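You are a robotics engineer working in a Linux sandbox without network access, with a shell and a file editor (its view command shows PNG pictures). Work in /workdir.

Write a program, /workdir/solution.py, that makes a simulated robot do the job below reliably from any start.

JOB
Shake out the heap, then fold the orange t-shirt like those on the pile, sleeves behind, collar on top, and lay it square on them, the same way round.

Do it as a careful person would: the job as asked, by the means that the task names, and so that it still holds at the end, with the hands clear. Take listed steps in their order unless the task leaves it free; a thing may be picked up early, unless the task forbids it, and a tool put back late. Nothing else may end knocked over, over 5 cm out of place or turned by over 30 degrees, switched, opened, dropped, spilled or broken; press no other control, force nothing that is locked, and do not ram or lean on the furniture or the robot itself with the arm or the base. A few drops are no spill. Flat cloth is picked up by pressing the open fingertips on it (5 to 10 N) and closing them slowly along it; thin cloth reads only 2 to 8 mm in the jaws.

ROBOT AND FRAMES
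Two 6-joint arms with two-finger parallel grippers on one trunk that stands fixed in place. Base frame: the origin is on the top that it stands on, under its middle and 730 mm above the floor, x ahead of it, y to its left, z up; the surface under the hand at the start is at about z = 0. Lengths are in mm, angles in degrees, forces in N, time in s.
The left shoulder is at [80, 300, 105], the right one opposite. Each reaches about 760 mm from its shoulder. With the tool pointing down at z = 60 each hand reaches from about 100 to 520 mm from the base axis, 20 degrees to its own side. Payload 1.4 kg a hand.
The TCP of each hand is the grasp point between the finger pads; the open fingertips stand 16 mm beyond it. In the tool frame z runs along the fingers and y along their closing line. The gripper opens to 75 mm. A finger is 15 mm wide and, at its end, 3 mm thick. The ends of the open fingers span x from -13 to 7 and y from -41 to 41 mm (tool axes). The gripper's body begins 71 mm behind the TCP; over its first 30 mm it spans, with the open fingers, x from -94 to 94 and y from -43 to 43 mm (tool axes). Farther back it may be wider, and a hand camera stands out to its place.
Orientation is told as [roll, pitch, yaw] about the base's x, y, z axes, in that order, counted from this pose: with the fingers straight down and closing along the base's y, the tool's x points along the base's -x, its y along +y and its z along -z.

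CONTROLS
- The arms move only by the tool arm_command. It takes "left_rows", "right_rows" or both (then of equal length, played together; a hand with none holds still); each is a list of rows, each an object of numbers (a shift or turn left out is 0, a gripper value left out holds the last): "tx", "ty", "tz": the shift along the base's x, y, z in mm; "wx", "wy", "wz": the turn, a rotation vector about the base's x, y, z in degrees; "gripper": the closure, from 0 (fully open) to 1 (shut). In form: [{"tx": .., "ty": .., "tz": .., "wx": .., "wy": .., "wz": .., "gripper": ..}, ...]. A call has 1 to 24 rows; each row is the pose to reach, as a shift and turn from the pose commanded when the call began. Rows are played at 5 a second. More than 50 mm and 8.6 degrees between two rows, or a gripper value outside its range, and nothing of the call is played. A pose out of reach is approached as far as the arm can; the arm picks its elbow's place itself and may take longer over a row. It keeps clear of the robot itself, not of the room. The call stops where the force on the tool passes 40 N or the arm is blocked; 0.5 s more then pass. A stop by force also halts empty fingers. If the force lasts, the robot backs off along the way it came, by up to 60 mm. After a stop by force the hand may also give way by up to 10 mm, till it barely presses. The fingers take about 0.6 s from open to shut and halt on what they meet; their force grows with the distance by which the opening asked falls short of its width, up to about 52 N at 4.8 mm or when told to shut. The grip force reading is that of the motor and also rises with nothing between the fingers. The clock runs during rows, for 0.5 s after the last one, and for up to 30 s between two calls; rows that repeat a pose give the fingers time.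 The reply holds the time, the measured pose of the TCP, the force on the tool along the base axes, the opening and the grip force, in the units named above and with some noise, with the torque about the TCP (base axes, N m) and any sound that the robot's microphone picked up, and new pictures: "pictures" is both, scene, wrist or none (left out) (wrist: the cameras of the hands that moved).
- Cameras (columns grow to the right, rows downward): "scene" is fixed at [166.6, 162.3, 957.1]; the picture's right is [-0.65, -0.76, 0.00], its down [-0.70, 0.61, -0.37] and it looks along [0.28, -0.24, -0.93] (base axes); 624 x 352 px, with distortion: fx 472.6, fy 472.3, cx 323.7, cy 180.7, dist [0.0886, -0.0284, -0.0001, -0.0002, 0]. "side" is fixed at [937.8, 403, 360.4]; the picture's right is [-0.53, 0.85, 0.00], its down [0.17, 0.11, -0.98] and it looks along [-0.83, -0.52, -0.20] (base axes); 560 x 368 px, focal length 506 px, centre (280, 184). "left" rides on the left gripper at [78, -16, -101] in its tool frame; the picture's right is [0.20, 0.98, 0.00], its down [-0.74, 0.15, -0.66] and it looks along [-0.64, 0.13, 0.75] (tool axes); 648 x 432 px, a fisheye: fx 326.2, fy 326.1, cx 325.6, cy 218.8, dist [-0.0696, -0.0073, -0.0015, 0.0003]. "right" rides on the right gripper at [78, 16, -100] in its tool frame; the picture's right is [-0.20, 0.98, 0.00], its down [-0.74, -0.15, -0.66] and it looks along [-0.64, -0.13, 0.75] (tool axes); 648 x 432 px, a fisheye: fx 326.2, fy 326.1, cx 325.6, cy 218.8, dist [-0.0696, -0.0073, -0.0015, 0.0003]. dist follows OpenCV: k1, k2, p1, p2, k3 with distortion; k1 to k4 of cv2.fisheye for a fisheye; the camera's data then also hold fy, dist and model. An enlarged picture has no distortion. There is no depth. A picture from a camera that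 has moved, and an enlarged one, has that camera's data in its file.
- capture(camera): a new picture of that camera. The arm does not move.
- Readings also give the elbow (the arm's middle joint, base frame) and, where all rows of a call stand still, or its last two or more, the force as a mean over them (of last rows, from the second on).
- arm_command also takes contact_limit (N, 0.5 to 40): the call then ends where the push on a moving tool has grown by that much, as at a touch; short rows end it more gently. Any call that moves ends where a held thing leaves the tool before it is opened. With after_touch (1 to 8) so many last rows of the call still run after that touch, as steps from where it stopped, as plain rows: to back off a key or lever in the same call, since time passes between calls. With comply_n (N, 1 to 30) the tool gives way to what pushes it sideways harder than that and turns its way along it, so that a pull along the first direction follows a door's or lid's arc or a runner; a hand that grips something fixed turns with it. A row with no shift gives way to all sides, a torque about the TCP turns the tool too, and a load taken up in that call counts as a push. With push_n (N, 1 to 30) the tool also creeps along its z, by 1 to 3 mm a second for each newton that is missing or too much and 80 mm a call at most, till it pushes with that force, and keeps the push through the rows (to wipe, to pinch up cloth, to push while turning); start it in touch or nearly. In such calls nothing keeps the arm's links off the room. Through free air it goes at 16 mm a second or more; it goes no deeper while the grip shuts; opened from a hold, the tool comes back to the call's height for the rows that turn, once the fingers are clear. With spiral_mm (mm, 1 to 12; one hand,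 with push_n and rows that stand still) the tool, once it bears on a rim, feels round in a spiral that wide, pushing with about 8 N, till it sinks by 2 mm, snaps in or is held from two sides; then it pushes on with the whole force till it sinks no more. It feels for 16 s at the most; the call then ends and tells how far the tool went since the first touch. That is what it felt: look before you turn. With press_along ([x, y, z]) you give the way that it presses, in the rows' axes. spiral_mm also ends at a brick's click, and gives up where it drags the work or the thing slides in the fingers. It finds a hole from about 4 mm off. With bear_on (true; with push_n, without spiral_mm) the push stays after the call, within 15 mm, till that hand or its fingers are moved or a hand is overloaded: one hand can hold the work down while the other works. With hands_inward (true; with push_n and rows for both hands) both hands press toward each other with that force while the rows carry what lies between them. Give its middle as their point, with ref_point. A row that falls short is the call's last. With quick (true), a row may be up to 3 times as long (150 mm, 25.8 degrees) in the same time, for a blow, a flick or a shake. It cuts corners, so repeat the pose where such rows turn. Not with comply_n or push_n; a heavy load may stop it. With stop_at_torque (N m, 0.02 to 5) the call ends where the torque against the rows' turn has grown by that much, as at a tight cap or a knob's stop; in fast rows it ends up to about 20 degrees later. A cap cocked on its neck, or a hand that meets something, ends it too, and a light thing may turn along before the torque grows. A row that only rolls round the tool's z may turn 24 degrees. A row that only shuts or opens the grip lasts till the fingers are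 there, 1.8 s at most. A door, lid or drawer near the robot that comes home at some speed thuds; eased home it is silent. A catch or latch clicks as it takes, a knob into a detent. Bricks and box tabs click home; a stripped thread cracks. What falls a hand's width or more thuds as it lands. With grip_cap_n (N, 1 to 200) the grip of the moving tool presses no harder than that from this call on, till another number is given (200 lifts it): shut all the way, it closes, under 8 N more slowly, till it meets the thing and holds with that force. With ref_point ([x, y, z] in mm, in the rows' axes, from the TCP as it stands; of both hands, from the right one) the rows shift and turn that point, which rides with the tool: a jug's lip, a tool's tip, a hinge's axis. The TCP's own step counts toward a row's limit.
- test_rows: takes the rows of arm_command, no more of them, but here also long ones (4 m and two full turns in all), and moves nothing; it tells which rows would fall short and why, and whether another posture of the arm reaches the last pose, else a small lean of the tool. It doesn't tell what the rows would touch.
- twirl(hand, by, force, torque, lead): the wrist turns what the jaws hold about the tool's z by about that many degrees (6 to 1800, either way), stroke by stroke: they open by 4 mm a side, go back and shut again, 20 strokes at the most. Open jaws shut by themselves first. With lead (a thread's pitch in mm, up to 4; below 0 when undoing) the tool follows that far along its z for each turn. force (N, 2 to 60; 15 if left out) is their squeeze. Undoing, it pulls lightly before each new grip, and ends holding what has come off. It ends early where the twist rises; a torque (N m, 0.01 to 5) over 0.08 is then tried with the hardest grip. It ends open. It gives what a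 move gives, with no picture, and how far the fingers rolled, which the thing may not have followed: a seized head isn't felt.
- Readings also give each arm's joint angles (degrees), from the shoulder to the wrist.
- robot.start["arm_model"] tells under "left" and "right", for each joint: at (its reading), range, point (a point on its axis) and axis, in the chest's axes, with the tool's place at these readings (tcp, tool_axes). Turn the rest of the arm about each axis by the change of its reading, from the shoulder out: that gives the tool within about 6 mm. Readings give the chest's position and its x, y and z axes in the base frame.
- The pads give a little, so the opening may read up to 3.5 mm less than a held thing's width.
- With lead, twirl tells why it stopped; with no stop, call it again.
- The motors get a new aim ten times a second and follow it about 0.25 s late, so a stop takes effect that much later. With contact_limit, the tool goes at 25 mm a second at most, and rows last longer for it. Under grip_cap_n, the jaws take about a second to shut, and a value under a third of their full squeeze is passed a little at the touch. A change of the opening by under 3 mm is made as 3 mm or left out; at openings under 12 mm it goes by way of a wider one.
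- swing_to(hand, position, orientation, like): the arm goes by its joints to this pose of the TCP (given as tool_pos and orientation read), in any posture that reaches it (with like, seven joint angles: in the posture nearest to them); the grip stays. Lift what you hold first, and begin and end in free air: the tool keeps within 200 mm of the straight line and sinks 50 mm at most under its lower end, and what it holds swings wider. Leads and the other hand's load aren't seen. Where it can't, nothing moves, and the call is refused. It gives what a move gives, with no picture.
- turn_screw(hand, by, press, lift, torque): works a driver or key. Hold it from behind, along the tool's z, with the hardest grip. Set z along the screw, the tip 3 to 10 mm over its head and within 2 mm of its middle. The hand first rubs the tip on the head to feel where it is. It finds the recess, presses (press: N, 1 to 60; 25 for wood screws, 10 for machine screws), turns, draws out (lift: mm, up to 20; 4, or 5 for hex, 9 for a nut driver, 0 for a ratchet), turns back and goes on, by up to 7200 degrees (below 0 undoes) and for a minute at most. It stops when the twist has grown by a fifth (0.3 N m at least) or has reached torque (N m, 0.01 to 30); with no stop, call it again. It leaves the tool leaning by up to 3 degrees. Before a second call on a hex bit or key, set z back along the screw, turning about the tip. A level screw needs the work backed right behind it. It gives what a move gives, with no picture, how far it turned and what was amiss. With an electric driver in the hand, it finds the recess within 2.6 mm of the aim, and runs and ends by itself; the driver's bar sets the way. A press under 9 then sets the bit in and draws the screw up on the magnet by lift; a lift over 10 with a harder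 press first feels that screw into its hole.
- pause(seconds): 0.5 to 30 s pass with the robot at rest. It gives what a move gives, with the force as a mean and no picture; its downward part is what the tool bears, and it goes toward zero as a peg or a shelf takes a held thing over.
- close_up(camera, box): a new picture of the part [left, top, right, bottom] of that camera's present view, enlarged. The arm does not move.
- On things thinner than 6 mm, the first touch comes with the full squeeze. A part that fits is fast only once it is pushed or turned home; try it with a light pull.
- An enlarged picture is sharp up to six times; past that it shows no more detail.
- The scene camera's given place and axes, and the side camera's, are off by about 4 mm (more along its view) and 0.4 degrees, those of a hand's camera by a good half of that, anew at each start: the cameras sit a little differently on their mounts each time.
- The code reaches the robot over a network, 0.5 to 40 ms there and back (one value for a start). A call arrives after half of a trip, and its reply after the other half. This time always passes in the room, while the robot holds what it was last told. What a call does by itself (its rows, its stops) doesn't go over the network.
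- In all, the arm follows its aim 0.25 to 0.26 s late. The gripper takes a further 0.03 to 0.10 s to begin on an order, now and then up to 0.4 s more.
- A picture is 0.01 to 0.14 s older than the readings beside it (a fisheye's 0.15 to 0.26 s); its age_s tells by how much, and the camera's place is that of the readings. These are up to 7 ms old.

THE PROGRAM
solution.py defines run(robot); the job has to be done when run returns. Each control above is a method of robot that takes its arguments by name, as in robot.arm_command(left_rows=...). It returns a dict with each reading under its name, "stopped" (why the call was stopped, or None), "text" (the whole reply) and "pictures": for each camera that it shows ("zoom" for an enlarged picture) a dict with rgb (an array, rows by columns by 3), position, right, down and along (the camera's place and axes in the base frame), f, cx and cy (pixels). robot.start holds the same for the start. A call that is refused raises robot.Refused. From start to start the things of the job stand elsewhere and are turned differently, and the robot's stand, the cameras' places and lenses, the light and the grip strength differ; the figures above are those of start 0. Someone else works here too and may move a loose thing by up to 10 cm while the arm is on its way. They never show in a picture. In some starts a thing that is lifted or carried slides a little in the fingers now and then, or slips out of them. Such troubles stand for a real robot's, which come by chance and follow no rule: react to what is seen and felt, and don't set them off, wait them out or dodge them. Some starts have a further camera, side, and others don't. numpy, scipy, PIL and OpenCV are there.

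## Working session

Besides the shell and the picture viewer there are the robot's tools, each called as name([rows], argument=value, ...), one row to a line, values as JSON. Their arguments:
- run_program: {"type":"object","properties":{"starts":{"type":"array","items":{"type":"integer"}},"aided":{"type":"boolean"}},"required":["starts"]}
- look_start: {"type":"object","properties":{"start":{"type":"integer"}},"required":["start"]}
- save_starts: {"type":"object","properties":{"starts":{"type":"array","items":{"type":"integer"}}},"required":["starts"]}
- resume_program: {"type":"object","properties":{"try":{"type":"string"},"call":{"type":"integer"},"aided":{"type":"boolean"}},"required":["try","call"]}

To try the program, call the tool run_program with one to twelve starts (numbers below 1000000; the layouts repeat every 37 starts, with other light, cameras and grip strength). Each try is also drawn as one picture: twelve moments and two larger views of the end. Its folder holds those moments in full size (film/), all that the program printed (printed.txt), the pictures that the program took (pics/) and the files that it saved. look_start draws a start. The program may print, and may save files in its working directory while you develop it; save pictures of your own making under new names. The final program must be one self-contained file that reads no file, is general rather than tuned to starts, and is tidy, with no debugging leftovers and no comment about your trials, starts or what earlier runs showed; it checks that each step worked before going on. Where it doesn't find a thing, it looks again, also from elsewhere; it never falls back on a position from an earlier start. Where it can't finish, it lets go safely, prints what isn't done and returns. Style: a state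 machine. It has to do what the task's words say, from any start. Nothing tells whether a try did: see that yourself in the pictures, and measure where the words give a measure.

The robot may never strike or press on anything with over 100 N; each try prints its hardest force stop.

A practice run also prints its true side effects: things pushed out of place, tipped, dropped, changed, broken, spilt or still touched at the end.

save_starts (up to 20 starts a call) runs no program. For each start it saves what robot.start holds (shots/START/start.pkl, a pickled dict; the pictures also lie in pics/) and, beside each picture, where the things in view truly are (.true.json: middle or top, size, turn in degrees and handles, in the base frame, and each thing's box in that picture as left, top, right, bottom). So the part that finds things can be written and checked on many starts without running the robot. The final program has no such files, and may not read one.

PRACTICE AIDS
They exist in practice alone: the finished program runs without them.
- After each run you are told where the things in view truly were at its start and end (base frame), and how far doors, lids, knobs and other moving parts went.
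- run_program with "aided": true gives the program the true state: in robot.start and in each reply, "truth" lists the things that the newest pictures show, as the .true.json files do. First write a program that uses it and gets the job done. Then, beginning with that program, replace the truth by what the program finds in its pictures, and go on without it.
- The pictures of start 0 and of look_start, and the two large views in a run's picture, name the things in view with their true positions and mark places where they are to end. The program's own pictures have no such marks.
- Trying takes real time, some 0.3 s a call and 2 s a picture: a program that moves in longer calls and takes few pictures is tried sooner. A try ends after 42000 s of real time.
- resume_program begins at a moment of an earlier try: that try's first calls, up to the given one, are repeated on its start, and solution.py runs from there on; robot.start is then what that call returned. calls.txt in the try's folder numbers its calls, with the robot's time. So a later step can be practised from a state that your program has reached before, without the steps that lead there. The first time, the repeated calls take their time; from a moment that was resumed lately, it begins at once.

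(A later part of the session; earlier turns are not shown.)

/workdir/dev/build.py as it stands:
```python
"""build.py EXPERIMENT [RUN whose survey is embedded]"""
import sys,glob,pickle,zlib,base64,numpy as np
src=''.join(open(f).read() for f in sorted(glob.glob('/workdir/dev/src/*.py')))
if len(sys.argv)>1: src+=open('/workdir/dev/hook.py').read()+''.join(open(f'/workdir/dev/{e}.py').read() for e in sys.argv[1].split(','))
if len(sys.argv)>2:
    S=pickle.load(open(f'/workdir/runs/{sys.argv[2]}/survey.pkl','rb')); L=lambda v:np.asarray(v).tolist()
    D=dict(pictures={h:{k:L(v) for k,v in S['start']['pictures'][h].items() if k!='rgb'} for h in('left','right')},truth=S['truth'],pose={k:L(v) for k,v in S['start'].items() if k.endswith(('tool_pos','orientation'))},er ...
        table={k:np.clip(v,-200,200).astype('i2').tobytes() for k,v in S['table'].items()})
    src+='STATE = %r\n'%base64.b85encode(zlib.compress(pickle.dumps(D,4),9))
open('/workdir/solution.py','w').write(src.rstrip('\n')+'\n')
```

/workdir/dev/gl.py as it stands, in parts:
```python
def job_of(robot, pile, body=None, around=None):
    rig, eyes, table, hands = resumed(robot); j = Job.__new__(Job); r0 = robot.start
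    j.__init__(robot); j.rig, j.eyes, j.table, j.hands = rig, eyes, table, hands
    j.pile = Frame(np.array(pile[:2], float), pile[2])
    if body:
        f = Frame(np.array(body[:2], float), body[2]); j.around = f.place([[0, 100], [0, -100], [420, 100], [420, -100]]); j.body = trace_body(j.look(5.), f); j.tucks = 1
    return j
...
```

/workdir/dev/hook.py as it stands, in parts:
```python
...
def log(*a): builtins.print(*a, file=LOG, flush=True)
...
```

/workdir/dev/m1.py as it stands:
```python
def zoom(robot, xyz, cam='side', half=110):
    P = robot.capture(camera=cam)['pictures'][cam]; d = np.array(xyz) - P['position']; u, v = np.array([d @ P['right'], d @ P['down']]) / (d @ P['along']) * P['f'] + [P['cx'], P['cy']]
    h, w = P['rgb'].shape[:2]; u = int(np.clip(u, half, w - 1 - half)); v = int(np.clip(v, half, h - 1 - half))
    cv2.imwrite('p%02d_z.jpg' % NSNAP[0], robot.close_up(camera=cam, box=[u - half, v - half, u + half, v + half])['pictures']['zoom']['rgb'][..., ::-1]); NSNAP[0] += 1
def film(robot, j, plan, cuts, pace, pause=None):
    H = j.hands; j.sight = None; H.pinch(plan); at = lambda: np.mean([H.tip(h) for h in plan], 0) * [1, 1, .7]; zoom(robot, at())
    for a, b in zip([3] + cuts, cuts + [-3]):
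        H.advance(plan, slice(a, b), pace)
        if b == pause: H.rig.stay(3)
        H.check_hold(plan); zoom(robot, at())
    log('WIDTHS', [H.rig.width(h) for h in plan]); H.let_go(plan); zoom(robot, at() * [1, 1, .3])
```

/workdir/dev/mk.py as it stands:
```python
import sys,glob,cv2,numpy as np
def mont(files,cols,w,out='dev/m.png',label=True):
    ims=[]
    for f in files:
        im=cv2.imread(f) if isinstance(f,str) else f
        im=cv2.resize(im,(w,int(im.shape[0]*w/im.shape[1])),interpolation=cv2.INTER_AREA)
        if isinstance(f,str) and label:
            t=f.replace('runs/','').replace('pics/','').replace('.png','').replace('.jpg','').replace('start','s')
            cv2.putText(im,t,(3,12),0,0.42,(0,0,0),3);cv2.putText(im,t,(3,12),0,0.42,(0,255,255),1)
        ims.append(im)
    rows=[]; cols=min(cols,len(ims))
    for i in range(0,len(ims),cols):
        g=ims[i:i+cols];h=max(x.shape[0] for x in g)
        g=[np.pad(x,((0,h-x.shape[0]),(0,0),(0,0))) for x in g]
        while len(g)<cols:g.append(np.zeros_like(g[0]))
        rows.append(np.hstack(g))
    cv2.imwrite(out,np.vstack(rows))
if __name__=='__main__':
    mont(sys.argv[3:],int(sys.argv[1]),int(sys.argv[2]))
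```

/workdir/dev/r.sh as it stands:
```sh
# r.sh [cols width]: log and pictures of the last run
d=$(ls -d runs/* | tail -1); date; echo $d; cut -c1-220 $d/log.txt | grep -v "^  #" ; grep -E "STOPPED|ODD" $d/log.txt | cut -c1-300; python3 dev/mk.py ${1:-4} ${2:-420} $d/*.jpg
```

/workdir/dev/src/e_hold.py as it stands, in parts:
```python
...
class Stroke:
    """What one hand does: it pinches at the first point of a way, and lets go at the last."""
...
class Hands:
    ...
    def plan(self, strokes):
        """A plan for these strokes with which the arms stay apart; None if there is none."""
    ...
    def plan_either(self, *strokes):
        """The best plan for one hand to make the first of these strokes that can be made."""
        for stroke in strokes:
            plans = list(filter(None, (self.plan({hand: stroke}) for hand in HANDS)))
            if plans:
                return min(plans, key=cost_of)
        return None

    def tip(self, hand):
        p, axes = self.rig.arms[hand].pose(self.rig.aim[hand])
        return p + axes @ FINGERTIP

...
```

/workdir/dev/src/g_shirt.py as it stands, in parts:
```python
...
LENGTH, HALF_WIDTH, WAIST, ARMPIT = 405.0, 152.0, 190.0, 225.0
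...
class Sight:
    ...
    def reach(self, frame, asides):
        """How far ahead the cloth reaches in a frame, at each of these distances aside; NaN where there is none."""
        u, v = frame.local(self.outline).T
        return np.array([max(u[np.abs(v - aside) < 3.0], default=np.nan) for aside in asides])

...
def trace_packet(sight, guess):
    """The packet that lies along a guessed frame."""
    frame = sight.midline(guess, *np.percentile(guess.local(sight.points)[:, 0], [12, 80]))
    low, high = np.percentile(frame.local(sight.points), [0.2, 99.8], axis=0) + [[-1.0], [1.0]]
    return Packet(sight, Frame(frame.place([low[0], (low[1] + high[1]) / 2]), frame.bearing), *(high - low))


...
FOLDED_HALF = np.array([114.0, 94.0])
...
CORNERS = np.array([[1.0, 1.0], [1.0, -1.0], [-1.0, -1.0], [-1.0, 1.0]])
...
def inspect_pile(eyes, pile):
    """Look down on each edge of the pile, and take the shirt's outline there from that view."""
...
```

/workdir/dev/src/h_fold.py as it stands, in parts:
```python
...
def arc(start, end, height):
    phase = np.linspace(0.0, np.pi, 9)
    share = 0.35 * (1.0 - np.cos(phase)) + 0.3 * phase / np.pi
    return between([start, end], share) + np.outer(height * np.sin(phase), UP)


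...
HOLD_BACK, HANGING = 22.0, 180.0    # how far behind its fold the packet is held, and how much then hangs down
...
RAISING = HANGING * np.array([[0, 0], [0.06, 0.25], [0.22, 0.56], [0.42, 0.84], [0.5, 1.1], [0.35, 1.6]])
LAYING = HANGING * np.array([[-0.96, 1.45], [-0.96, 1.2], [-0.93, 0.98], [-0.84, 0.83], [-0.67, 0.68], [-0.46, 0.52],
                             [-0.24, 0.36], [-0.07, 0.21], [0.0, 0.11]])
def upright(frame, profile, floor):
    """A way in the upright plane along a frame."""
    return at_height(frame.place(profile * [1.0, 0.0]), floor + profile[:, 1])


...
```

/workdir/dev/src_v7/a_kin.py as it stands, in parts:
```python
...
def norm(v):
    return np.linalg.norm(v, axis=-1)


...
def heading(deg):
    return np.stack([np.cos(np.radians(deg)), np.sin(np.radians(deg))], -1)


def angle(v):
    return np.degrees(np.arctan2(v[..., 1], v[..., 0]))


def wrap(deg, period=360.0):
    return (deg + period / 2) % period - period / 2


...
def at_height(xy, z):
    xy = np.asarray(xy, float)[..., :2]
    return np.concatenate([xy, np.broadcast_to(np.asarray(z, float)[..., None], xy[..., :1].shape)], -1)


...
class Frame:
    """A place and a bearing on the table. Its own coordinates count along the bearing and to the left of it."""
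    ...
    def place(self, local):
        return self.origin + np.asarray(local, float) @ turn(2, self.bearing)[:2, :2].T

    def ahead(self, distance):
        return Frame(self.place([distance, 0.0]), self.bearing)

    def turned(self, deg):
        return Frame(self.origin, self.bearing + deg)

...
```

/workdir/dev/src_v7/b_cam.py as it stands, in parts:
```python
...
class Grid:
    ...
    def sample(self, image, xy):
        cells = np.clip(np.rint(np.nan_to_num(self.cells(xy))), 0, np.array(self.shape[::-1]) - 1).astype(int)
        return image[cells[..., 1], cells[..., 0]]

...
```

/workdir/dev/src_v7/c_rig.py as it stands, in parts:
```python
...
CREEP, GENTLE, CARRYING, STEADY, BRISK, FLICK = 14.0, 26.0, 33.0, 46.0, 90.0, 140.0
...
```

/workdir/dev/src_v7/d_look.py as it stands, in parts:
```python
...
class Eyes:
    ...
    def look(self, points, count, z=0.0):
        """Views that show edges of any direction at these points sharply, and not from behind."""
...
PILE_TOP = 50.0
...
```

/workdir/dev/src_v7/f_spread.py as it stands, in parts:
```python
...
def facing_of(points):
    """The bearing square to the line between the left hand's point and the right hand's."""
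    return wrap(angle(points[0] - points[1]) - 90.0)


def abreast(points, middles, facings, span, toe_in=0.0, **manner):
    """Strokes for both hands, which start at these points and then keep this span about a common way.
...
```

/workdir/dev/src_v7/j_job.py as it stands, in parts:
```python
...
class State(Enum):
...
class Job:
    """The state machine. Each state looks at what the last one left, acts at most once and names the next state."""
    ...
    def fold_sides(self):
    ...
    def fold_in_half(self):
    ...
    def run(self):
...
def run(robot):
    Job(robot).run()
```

View /workdir/dev/m.png

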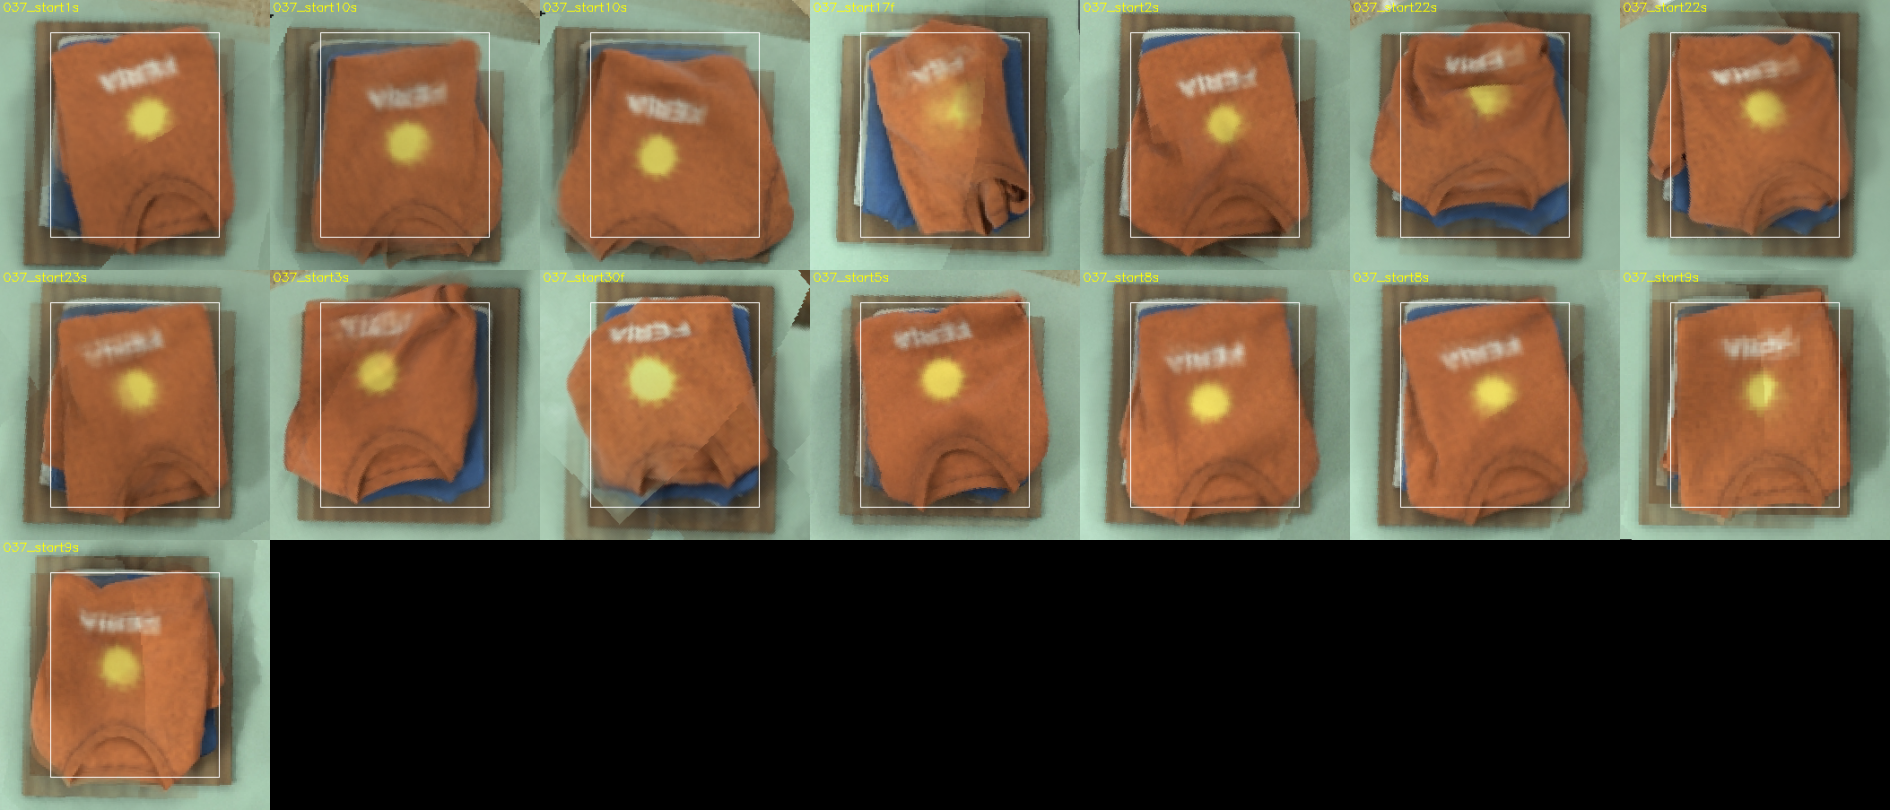

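```bash
cd /workdir; for r in 040 041 042 043; do echo "== $r"; awk '/^def film/{f=1} f' runs/${r}_*/solution.py | grep -v ^STATE | tail -n +8 | cut -c1-330; grep -E "^(OVERHANG|NOTE|PACKET|WIDTHS|PINCH)" runs/${r}_*/log.txt | cut -c1-140; done; python3 dev/mk.py 8 235 runs/040*/v*.jpg runs/041*/v*.jpg runs/042*/v*.jpg runs/043*/v*.jpg
```

```text
== 040
def main(robot):
    if robot.start['time_s'] < 1: return Job(robot).run()
    j = job_of(robot, (438, 166, 9), (200, -304, 19))
    film(robot, j, plan_double2(j.hands, j.body), [7], CARRYING)
    j.around = j.body.frame.ahead(90).place(CORNERS * FOLDED_HALF); p = trace_packet(j.look(10.), j.body.frame); j.look_at_pile(); log('NOTE packet at call', robot.n)
    film(robot, j, plan_lift(j.hands, p, j.pile, along=52., inset=18., opening=58.), [5, 8, 11, 14, 16], CARRYING, 11)
    inspect_pile(j.eyes, j.pile); zoom(robot, at_height(j.pile.origin, 60.))
PINCH [('r', (-30, 10, 0), (-30, 10, 0), 2.1), ('l', (15, -40, 0), (15, -20, -30), 8.9)]
WIDTHS [2.6, 4.1]
PACKET [162, -312] 19.1 [218, 191] fill 0.94
NOTE packet at call 38
PINCH [('l', (0, 10, 0), (0, 0, 0), 2.5), ('r', (0, 0, 0), (0, -10, 15), 3.7)]
WIDTHS [3.5, 4.6]
OVERHANG far,left,near,right [58, 30, 4, 37] b [5, 3, 7, 13] skew 2 fill 0.77 collar -2 3.0 flaw 2.71 False 96.0
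== 041
def main(robot):
    if robot.start['time_s'] < 1: return Job(robot).run()
    j = job_of(robot, (438, 166, 9), (200, -304, 19))
    film(robot, j, plan_double2(j.hands, j.body), [7], CARRYING)
    j.around = j.body.frame.ahead(90).place(CORNERS * FOLDED_HALF); p = trace_packet(j.look(10.), j.body.frame); p.length = min(p.length, 240); j.look_at_pile(); log('NOTE packet at call', robot.n)
    film(robot, j, plan_scoop(j.hands, p, j.pile), [6, 9, 12, 15, 17], CARRYING, 12)
    inspect_pile(j.eyes, j.pile); zoom(robot, at_height(j.pile.origin, 60.))
PINCH [('r', (-30, 10, 0), (-30, 10, 0), 2.1), ('l', (15, -40, 0), (15, -20, -30), 8.9)]
WIDTHS [3.2, 3.2]
PACKET [167, -314] 19.6 [215, 188] fill 0.95
NOTE packet at call 38
WIDTHS [2.9, 1.7]
OVERHANG far,left,near,right [46, 3, -6, 69] b [16, 4, 13, 33] skew -2 fill 0.64 collar 41 3.0 flaw 2.85 False 93.0
== 042
def main(robot):
    if robot.start['time_s'] < 1: return Job(robot).run()
    j = job_of(robot, (438, 166, 9), (200, -304, 19))
    film(robot, j, plan_double2(j.hands, j.body), [7], CARRYING)
    j.around = j.body.frame.ahead(90).place(CORNERS * FOLDED_HALF); p = trace_packet(j.look(10.), j.body.frame); p.length = min(p.length, 240); j.look_at_pile(); log('NOTE packet at call', robot.n)
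    film(robot, j, plan_by_fold(j.hands, p, j.pile), [5, 8, 11, 14, 16], CARRYING, 11)
    inspect_pile(j.eyes, j.pile); zoom(robot, at_height(j.pile.origin, 60.))
PINCH [('r', (-30, 10, 0), (-30, 10, 0), 2.1), ('l', (15, -40, 0), (15, -20, -30), 9.0)]
WIDTHS [2.9, 3.2]
PACKET [176, -311] 20.0 [197, 188] fill 0.93
NOTE packet at call 38
PINCH [('l', (0, 0, 0), (0, -10, 0), 2.8), ('r', (0, 0, 0), (0, -30, 15), 4.5)]
WIDTHS [5.8, 3.8]
OVERHANG far,left,near,right [-10, 33, 19, 9] b [2, 12, 7, 5] skew -2 fill 0.83 collar 1 5.4 flaw 1.69 True 89.0
== 043
def main(robot):
    if robot.start['time_s'] < 1: return Job(robot).run()
    j = job_of(robot, (438, 166, 9), (200, -304, 19))
    film(robot, j, plan_double2(j.hands, j.body, gap=42.), [], CARRYING)
    j.around = j.body.frame.ahead(90).place(CORNERS * FOLDED_HALF); p = trace_packet(j.look(10.), j.body.frame); p.length = min(p.length, 240); j.look_at_pile(); log('NOTE packet at call', robot.n)
    film(robot, j, plan_by_ends(j.hands, p, j.pile), [4, 5, 8, 11, 14], CARRYING, 11)
    inspect_pile(j.eyes, j.pile); zoom(robot, at_height(j.pile.origin, 60.))
PINCH [('r', (-30, 10, 0), (-30, 10, 0), 2.1), ('l', (15, -40, 0), (15, -20, -30), 8.0)]
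WIDTHS [3.2, 4.1]
PACKET [185, -302] 18.3 [200, 189] fill 0.95
NOTE packet at call 35
PINCH [('r', (15, 10, 0), (15, 20, 30), 6.0), ('l', (-15, -40, 0), (-15, 0, 0), 6.7)]
WIDTHS [6.7, 6.4]
OVERHANG far,left,near,right [-18, 22, 4, -5] b [2, 1, 5, 6] skew 4 fill 0.81 collar -35 5.2 flaw 1.40 True 113.0
```

View /workdir/dev/m.png

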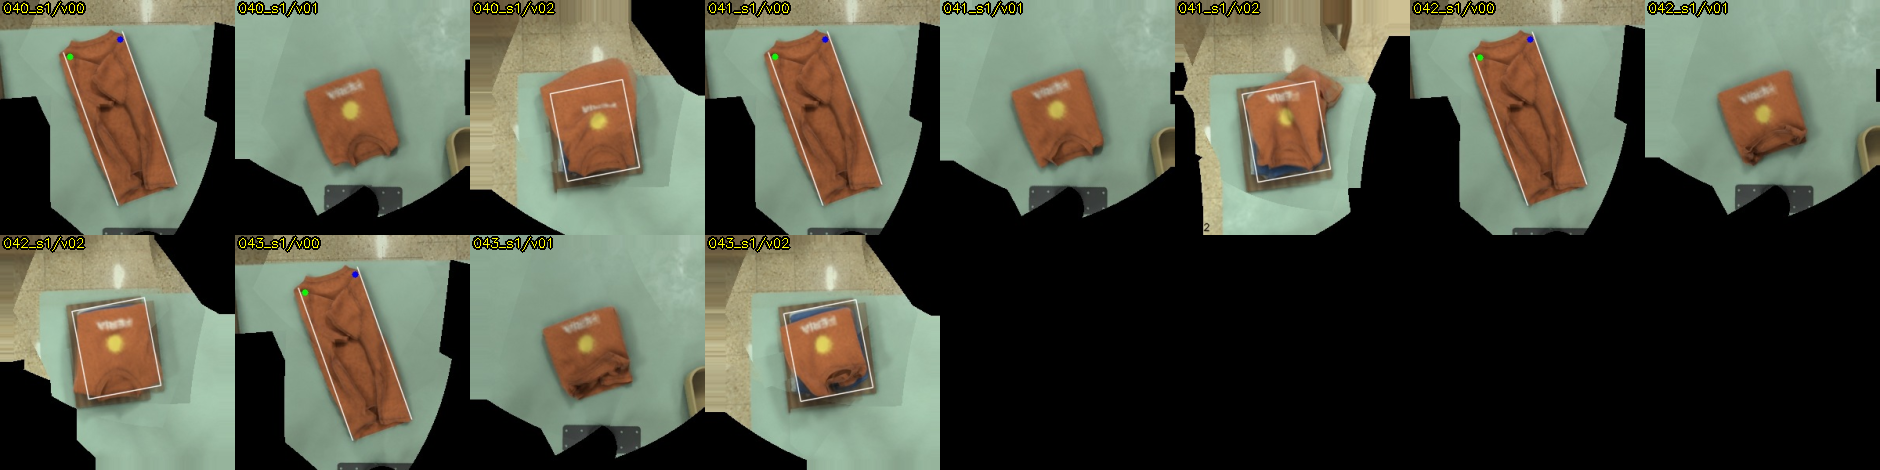

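```bash
cd /workdir; wc -l runs/046_start13/calls.txt; head -3 runs/046_start13/calls.txt; awk '/^def plan_double2/{f=1} /^def zoom/{f=0} f' runs/040_*/solution.py | cut -c1-300; awk '/^def plan_by_ends/{f=1} /^def zoom/{f=0} /^def main/{f=0} f' runs/043_*/solution.py | cut -c1-300 | head -20;  awk '/^def plan_double2/{f=1} f' runs/042_*/solution.py | cut -c1-300 | head -9
```

```text
230 runs/046_start13/calls.txt
1 3.1 s arm_command
2 3.1 s capture
3 5.0 s arm_command
def plan_double2(hands, body, inset=12.0, span=136.0):
    back = body.frame.ahead(body.length).turned(180.0)
    points = rear_points(body.sight, back, span, inset)[::-1]
    short = body.length - body.frame.local(points)[:, 0].mean()
    end = body.frame.place([short + 12.0 + (body.length - LENGTH), 0.0])
    for leeway in (30.0, 45.0):
        strokes = abreast(points, arc(points.mean(0), at_height(end, 26.0), 150.0), np.full(9, body.frame.bearing), span, slant=np.linspace(0.0, 20.0, 9), leeway=leeway, opening=48.0,
                          wipe=at_height(-20.0 * heading(body.frame.bearing), 5.0))
        if plan := hands.plan(strokes):
            return plan
def side_points(sight, frame, along, inset):
    reaches = [sight.reach(frame.turned(90.0 * side), [-side * along])[0] - inset for side in (1, -1)]
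    return at_height(frame.place([[along, reaches[0]], [along, -reaches[1]]]), 3.0)
def plan_lift(hands, packet, pile, along=45.0, inset=22.0, slant=12.0, opening=70., floor=PILE_TOP):
    """packet.frame: from the collar's end toward the fold"""
    points = side_points(packet.sight, packet.frame, along, inset); span = norm(points[0] - points[1]); hanging = packet.length - along
    raised = upright(Frame(points.mean(0)[:2], packet.frame.bearing), hanging * RAISING, 3.0)
    for leeway in (15., 30., 45.):
        laid = upright(pile.turned(180.0).ahead(packet.length / 2 - along), hanging * LAYING, floor)
        way = np.vstack([raised, np.linspace(raised[-1], laid[0], 4)[1:-1], laid])
        facings = np.interp(np.arange(len(way)), [5, 8], [packet.frame.bearing, pile.bearing])
        strokes = abreast(points, way, facings, span, slant=slant, opening=opening, leeway=leeway)
        strokes = {h: replace(s, across=facings - 90.0 * NOMINAL[h].side, wipe=at_height(24.0 * heading(pile.bearing + 90.0 * NOMINAL[h].side), 0.0)) for h, s in strokes.items()}
        if plan := hands.plan(strokes):
            return plan
def plan_far(hands, packet, pile, twist=0., slant=0., floor=PILE_TOP):
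    """face-down packet by its collar end"""
    back = packet.frame.ahead(packet.length).turned(180.); span = 124.
    points = rear_points(packet.sight, back, span, 25.)[::-1]; hanging = packet.length - 25
    raised = upright(Frame(points.mean(0)[:2], back.bearing), hanging * RAISING, 3.0)
    for leeway in (15., 30., 45.):
        laid = upright(pile.turned(180.0).ahead(packet.length / 2 - 25), hanging * LAYING, floor)
        way = np.vstack([raised, np.linspace(raised[-1], laid[0], 4)[1:-1], laid])
        facings = np.interp(np.arange(len(way)), [5, 8], [packet.frame.bearing, pile.bearing])
        strokes = abreast(points, way, facings, span, slant=slant, opening=60., leeway=leeway)
        strokes = {h: replace(s, across=facings + 180 + twist * NOMINAL[h].side) for h, s in strokes.items()}
        if plan := hands.plan(strokes):
            return plan

def plan_by_ends(hands, packet, pile, inset=36., span=122., slant=6.0, opening=54., floor=PILE_TOP, press=8.):
    points = rear_points(packet.sight, packet.frame, span, inset); hanging = packet.length - inset + 5
    raised = upright(Frame(points.mean(0)[:2], packet.frame.bearing), hanging * RAISING, 3.0)
    for leeway in (15., 30., 45.):
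        laid = upright(pile.turned(180.0).ahead(packet.length / 2 - inset), hanging * LAYING, floor)
        way = np.vstack([raised, np.linspace(raised[-1], laid[0], 4)[1:-1], laid])
        facings = np.interp(np.arange(len(way)), [5, 8], [packet.frame.bearing, pile.bearing])
        if plan := hands.plan(abreast(points, way, facings, span, slant=slant, opening=opening, leeway=leeway, press=press, wipe=at_height(-30.0 * heading(pile.bearing), 0.0))):
            return plan

def plan_double2(hands, body, inset=12.0, span=136.0):
    back = body.frame.ahead(body.length).turned(180.0)
    points = rear_points(body.sight, back, span, inset)[::-1]
    short = body.length - body.frame.local(points)[:, 0].mean()
    end = body.frame.place([short + 12.0 + (body.length - LENGTH), 0.0])
    for leeway in (30.0, 45.0):
        strokes = abreast(points, arc(points.mean(0), at_height(end, 26.0), 150.0), np.full(9, body.frame.bearing), span, slant=np.linspace(0.0, 20.0, 9), leeway=leeway, opening=48.0,
                          wipe=at_height(-20.0 * heading(body.frame.bearing), 5.0))
        if plan := hands.plan(strokes):
```

```bash
cd /workdir; cat > dev/m0.py <<'E'

HALF_STRIP = 84.
def plan_tuck(hands, body, tip):
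    side = np.sign(tip[1])
    inward, line, strokes = -side * heading(body.frame.bearing + 90.0), 96 - 0.065 * tip[0], []
    for inset in np.arange(10.0, 60.0, 8.0) + 4.0 * min(hands.misses, 2):
        start, radius = body.frame.place(tip) + inset * inward, abs(tip[1]) - inset - line
        end = body.frame.place([tip[0] - 2.0 * 0.065 * radius * (tip[0] > 100), side * max(line - radius + 2.0, -64)])
        if hands.table.grid.sample(hands.table.room, start - 20.0 * inward) > -4.0:
            stroke = Stroke(arc(at_height(start, 2.0), at_height(end, 15.0), max(0.8 * radius, 15.0)), angle(inward), opening=40.0, wipe=at_height(20.0 * inward, 0.0))
            strokes += [replace(stroke, leeway=30.0, slant=np.linspace(15.0 * (not hands.misses), -25.0, 9)), stroke]
    return hands.plan_either(*strokes[:4])
def plan_double(hands, body, gap=10., toe=165.):
    frame, wipe = body.frame, at_height(-30.0 * heading(body.frame.bearing), 3.0)
    for inset, span in itertools.product((12.0, 28.0, 42.0, 56.0, 76.0), (124.0, 140.0)):
        asides = np.array([span, -span]) / 2
        along = body.sight.reach(frame, [56.0, -56.0]).min() - inset - 5.0 * min(hands.misses, 2)
        points = at_height(frame.place(np.c_[[along] * 2, asides]), 3.0)
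        end = at_height(frame.place([2.0 * body.length - LENGTH - along + gap, 0.0]), 26.0)
        strokes = abreast(points, arc(points.mean(0), end, 160.0 - 0.8 * inset), np.full(9, frame.bearing), span, toe_in=toe, leeway=45.0, opening=46.0, wipe=wipe, slant=np.linspace(0, -25., 9))
        if plan := hands.table.grid.sample(hands.table.inland, points).min() > 22.0 and hands.plan(strokes):
            return plan
def plan_lift(hands, packet, pile, along=48., inset=20., opening=54., slant=6., press=8.):
    sides = [packet.frame.ahead(packet.length - along).turned(deg) for deg in (-90.0, 90.0)]
    points = at_height([side.place([packet.sight.reach(side, [0.0])[0] - inset, 0.0]) for side in sides], 3.0); k = (packet.length - along + 5) / HANGING
    raised = upright(Frame(points.mean(0)[:2], packet.frame.bearing + 180), k * RAISING, 3.0)
    for leeway in (15.0, 45.0):
        laid = upright(pile.turned(180.).ahead(packet.length / 2 - along), k * LAYING, PILE_TOP)
        way = np.vstack([raised, np.linspace(raised[-1], laid[0], 4)[1:-1], laid])
        facings = np.interp(np.arange(len(way)), [5, 8], [facing_of(points), pile.bearing])
        strokes = abreast(points, way, facings, norm(points[0] - points[1]), toe_in=90.0, slant=slant, leeway=leeway, opening=opening, press=press)
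        for stroke in strokes.values(): stroke.wipe = at_height(-24.0 * heading(stroke.across[-1]), 0.0)
        if plan := hands.plan(strokes): return plan
def plan_one(hands, packet, pile, inset=10., across=0., end=104., low=16., slant=0., **manner):
    hand, plans = 'left', []
    raised, laid = upright(packet.frame.ahead(inset), 1.1 * RAISING, 3.0), upright(pile.ahead(end - inset), 1.1 * LAYING, PILE_TOP); laid[-1, 2] = PILE_TOP + low
    way = np.vstack([raised, np.linspace(raised[-1], laid[0], 4)[1:-1], laid])
    turning = wrap(pile.bearing + 180.0 - packet.frame.bearing)
    return hands.plan({hand: Stroke(way, packet.frame.bearing + across + np.interp(np.arange(len(way)), [5, 8], [0.0, turning]), 5.0, slant=np.interp(np.arange(len(way)), [0, 4, 10, 16], np.broadcast_to(slant, 4)), **manner)})
def packet_of(j, f):
    j.around = f.ahead(100).place(CORNERS * FOLDED_HALF); return trace_packet(j.look(10.0), f)
def finish(robot, j): inspect_pile(j.eyes, j.pile); zoom(robot, at_height(j.pile.origin, 60.))
E
cat > dev/m2.py <<'E'

def main(robot):
    if robot.start['time_s'] < 1: return Job(robot).run()
    j = job_of(robot, (474, 202, -23), (229, -300, 33))
    while j.fold_sides() is State.FOLD_SIDES: pass
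    j.fold_in_half()
    p = trace_packet(j.look(10.0), j.body.frame.ahead(WAIST).turned(180.0)); log('NOTE packet at call', robot.n); zoom(robot, at_height(p.frame.origin, 0))
    film(robot, j, plan_lift(j.hands, p, j.pile), [6, 8, 11, 14, 17], CARRYING, 11); finish(robot, j)
E
python3 dev/build.py m0,trace,gl,x1,m1,m2 045_start13; python3 -c "import solution"
```

```text
(no output)
```

resume_program(try="045_start13", call=126, aided=true)

```text
start 13: the program ran to its end; ended at 293 s after 67 calls; force stops 0; side effects: none; picture: runs/047_start13/film.png
truly, at the start (base frame, mm): orange t-shirt middle [435.0, -253.0, 31.0], its own corners (two of the hem, then the upper outer ends) [[502.0, -254.0, 2.0], [447.0, -255.0, 2.0], [406.0, -156.0, 1.0], [487.0, -331.0, 1.0]], the middle of its top edge [333.0, -238.0, 2.0], 21% lying open; folded blue t-shirt middle [473.0, 203.0, 39.0], turned 66.0 degrees; folded white t-shirt middle [479.0, 206.0, 18.0], turned 63.0 degrees; linen board middle [476.0, 207.0, 4.0], turned 65.0 degrees; small wash basket middle [151.0, -614.0, 33.0], turned 93.0 degrees
truly, at the end (base frame, mm): orange t-shirt middle [266.0, -266.0, 15.0], its own corners (two of the hem, then the upper outer ends) [[233.0, -311.0, 3.0], [218.0, -264.0, 6.0], [263.0, -284.0, 15.0], [302.0, -257.0, 5.0]], the middle of its top edge [151.0, -346.0, 2.0], 31% lying open; small wash basket middle [151.0, -614.0, 33.0], turned 93.0 degrees
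```

```bash
cd /workdir; sh dev/r.sh 5 380 | tail -16; d=$(ls -d runs/* | tail -1); python3 dev/mk.py 5 380 $d/p*.jpg $d/v0[4-9].jpg
```

```text
         ~~~~^^^^^^^
  File "solution.py", line 1926, in main
    film(robot, j, plan_lift(j.hands, p, j.pile), [6, 8, 11, 14, 17], CARRYING, 11); finish(robot, j)
    ~~~~^^^^^^^^^^^^^^^^^^^^^^^^^^^^^^^^^^^^^^^^^^^^^^^^^^^^^^^^^^^^^^^^^^^^^^^^^^^
  File "solution.py", line 1913, in film
    H = j.hands; j.sight = None; H.pinch(plan); at = lambda: np.mean([H.tip(h) for h in plan], 0) * [1, 1, .7]; zoom(robot, at())
                                 ~~~~~~~^^^^^^
  File "solution.py", line 1833, in new
    def new(*a, **k): return f(old, *a, **k)
                             ~^^^^^^^^^^^^^^
  File "solution.py", line 1852, in _
    flush_look([o.stroke.way[0] for o in plan.values()]); log('PINCH', brief(plan)); return old(self, plan, *a)
                                         ^^^^^^^^^^^
AttributeError: 'NoneType' object has no attribute 'values'

LOOK 5 5 #65 fold_in_half  call 65 area 43748 {'own_corners': [[233, -311, 3], [218, -264, 6], [263, -284, 15], [302, -257, 5]], 'neck': [151, -346, 2], 'top_z': 52, 'lies_open': 0.31}
```

View /workdir/dev/m.png

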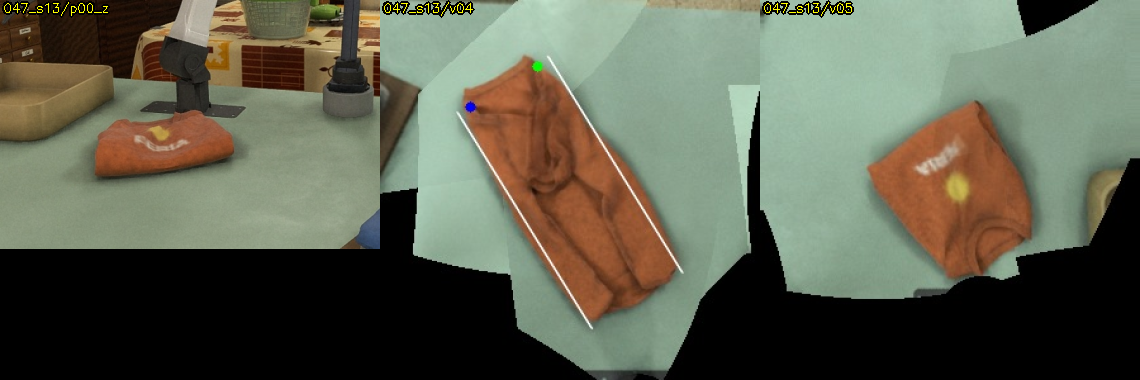

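```bash
cd /workdir; grep -E "^(BODY|PACKET|NOTE|PINCH|LOOK 4)" runs/047_start13/log.txt | tail -6 | cut -c1-200; grep -A8 "LOOK 4" runs/047_start13/log.txt | grep "  #" | cut -c1-160; wc -l runs/047_start13/calls.txt; P=$(grep ^PACKET runs/047_start13/log.txt | tail -1 | sed -E 's/PACKET \[([-0-9]*), ([-0-9]*)\] ([-0-9.]*) .*/np.array([\1., \2.]), \3/'); cat > dev/m2.py <<E

def main(robot):
    if robot.start['time_s'] < 1: return Job(robot).run()
    j = job_of(robot, (474, 202, -23)); p = packet_of(j, Frame($P))
    film(robot, j, plan_one(j.hands, p, j.pile, inset=12., opening=60., press=8., wipe=at_height(-25 * heading(j.pile.bearing), 0.)), [6, 8, 11, 14, 17], CARRYING, 11); finish(robot, j)
E
python3 dev/build.py m0,trace,gl,x1,m1,m2 045_start13; python3 -c "import solution"
```

```text
BODY [209, -303] 32 len 402 k 3.8 [85, 91, 93, 95, 91, 89, 81] [86, 93, 99, 98, 91, 77, 80]
BODY [209, -303] 32 len 402 k 3.9 [85, 91, 93, 95, 91, 89, 81] [86, 93, 99, 98, 91, 77, 80]
LOOK 4 4 #54 fold_in_half  call 54 area 70668 {'own_corners': [[228, -311, 12], [218, -265, 9], [489, -113, 14], [409, -149, 20]], 'neck': [564, -85, 2], 'top_z': 40, 'lies_open': 0.5}
PINCH [('l', (30, -30, 0), (30, 10, -45), 11.7), ('r', (-15, 20, 0), (-15, 0, 0), 2.9)]
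PACKET [345, -209] 213.2 [237, 209] fill 0.88
NOTE packet at call 65
  #55 t=274.6 (+6.5, 24 rows, real 292) l [505, -38, 27] F[-3, 3, -1] w45.6 r [583, -147, 44] F[-6, 1, 0] w46.2  
  #56 t=277.1 (+2.5, 10 rows, real 317) l [504, -43, 18] F[0, -1, 8] w3.0 r [576, -148, 29] F[1, 0, 7] w3.2  
  #57 t=277.8 (+0.7, 1 rows, real 323) l [506, -42, 20] F[-1, 0, -1] w3.0 r [579, -147, 38] F[-4, 1, -1] w3.0  
  #58 t=282.1 (+4.3, 19 rows, real 366) l [187, -238, 56] F[1, -2, 0] w3.0 r [240, -357, 56] F[0, -1, 1] w3.0  
  #59 t=285.8 (+3.7, 14 rows, real 406) l [163, -244, 131] F[-1, 1, -1] w0.0 r [221, -376, 140] F[-1, 0, 0] w0.0  
  #60 t=289.2 (+3.4, 14 rows, real 409) l [177, 505, 343] F[1, 0, 2] w0.0 r [291, -251, 259] F[0, 1, -1] w0.0  
193 runs/047_start13/calls.txt
```

resume_program(try="047_start13", call=191, aided=true)

```text
start 13: the program ran to its end; ended at 339 s after 45 calls; force stops 0; side effects: none; picture: runs/048_start13/film.png
truly, at the start (base frame, mm): orange t-shirt middle [435.0, -253.0, 31.0], its own corners (two of the hem, then the upper outer ends) [[502.0, -254.0, 2.0], [447.0, -255.0, 2.0], [406.0, -156.0, 1.0], [487.0, -331.0, 1.0]], the middle of its top edge [333.0, -238.0, 2.0], 21% lying open; folded blue t-shirt middle [473.0, 203.0, 39.0], turned 66.0 degrees; folded white t-shirt middle [479.0, 206.0, 18.0], turned 63.0 degrees; linen board middle [476.0, 207.0, 4.0], turned 65.0 degrees; small wash basket middle [151.0, -614.0, 33.0], turned 93.0 degrees
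truly, at the end (base frame, mm): orange t-shirt middle [467.0, 219.0, 70.0], its own corners (two of the hem, then the upper outer ends) [[388.0, 224.0, 51.0], [463.0, 298.0, 55.0], [389.0, 332.0, 58.0], [345.0, 179.0, 48.0]], the middle of its top edge [420.0, 260.0, 51.0], 29% lying open; folded blue t-shirt middle [473.0, 203.0, 39.0], turned 66.0 degrees; folded white t-shirt middle [479.0, 206.0, 18.0], turned 63.0 degrees; linen board middle [476.0, 207.0, 4.0], turned 65.0 degrees; small wash basket middle [151.0, -614.0, 33.0], turned 93.0 degrees
```

```bash
cd /workdir; sh dev/r.sh 6 320 | tail -16
```

```text
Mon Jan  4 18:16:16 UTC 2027
runs/048_start13
PACKET [348, -213] 212.3 [237, 201] fill 0.90
LOOK 0 0 #8   call 8 area 42812 {'own_corners': [[233, -311, 3], [218, -264, 6], [263, -284, 15], [302, -257, 5]], 'neck': [151, -346, 2], 'top_z': 52, 'lies_open': 0.31}
PINCH [('l', (0, -30, 0), (0, 0, 15), 5.6)]
WIDTHS [4.8]
OVERHANG far,left,near,right [-10, 16, 18, 12] b [4, 7, 2, 7] skew -2 fill 0.81 collar 26 5.0 flaw 1.13 True 114.0
LACKS [[13, 2], [23, -34], [0, -5], [0, 0]] ([[-88, -13, 51], [-48, 84, 55], [-129, 86, 58], [-110, -72, 48]], [-72, 32])
LOOK 1 1 #43   call 43 area 41060 {'own_corners': [[388, 224, 51], [463, 298, 55], [389, 332, 58], [345, 179, 48]], 'neck': [420, 260, 51], 'top_z': 114, 'lies_open': 0.29}
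```

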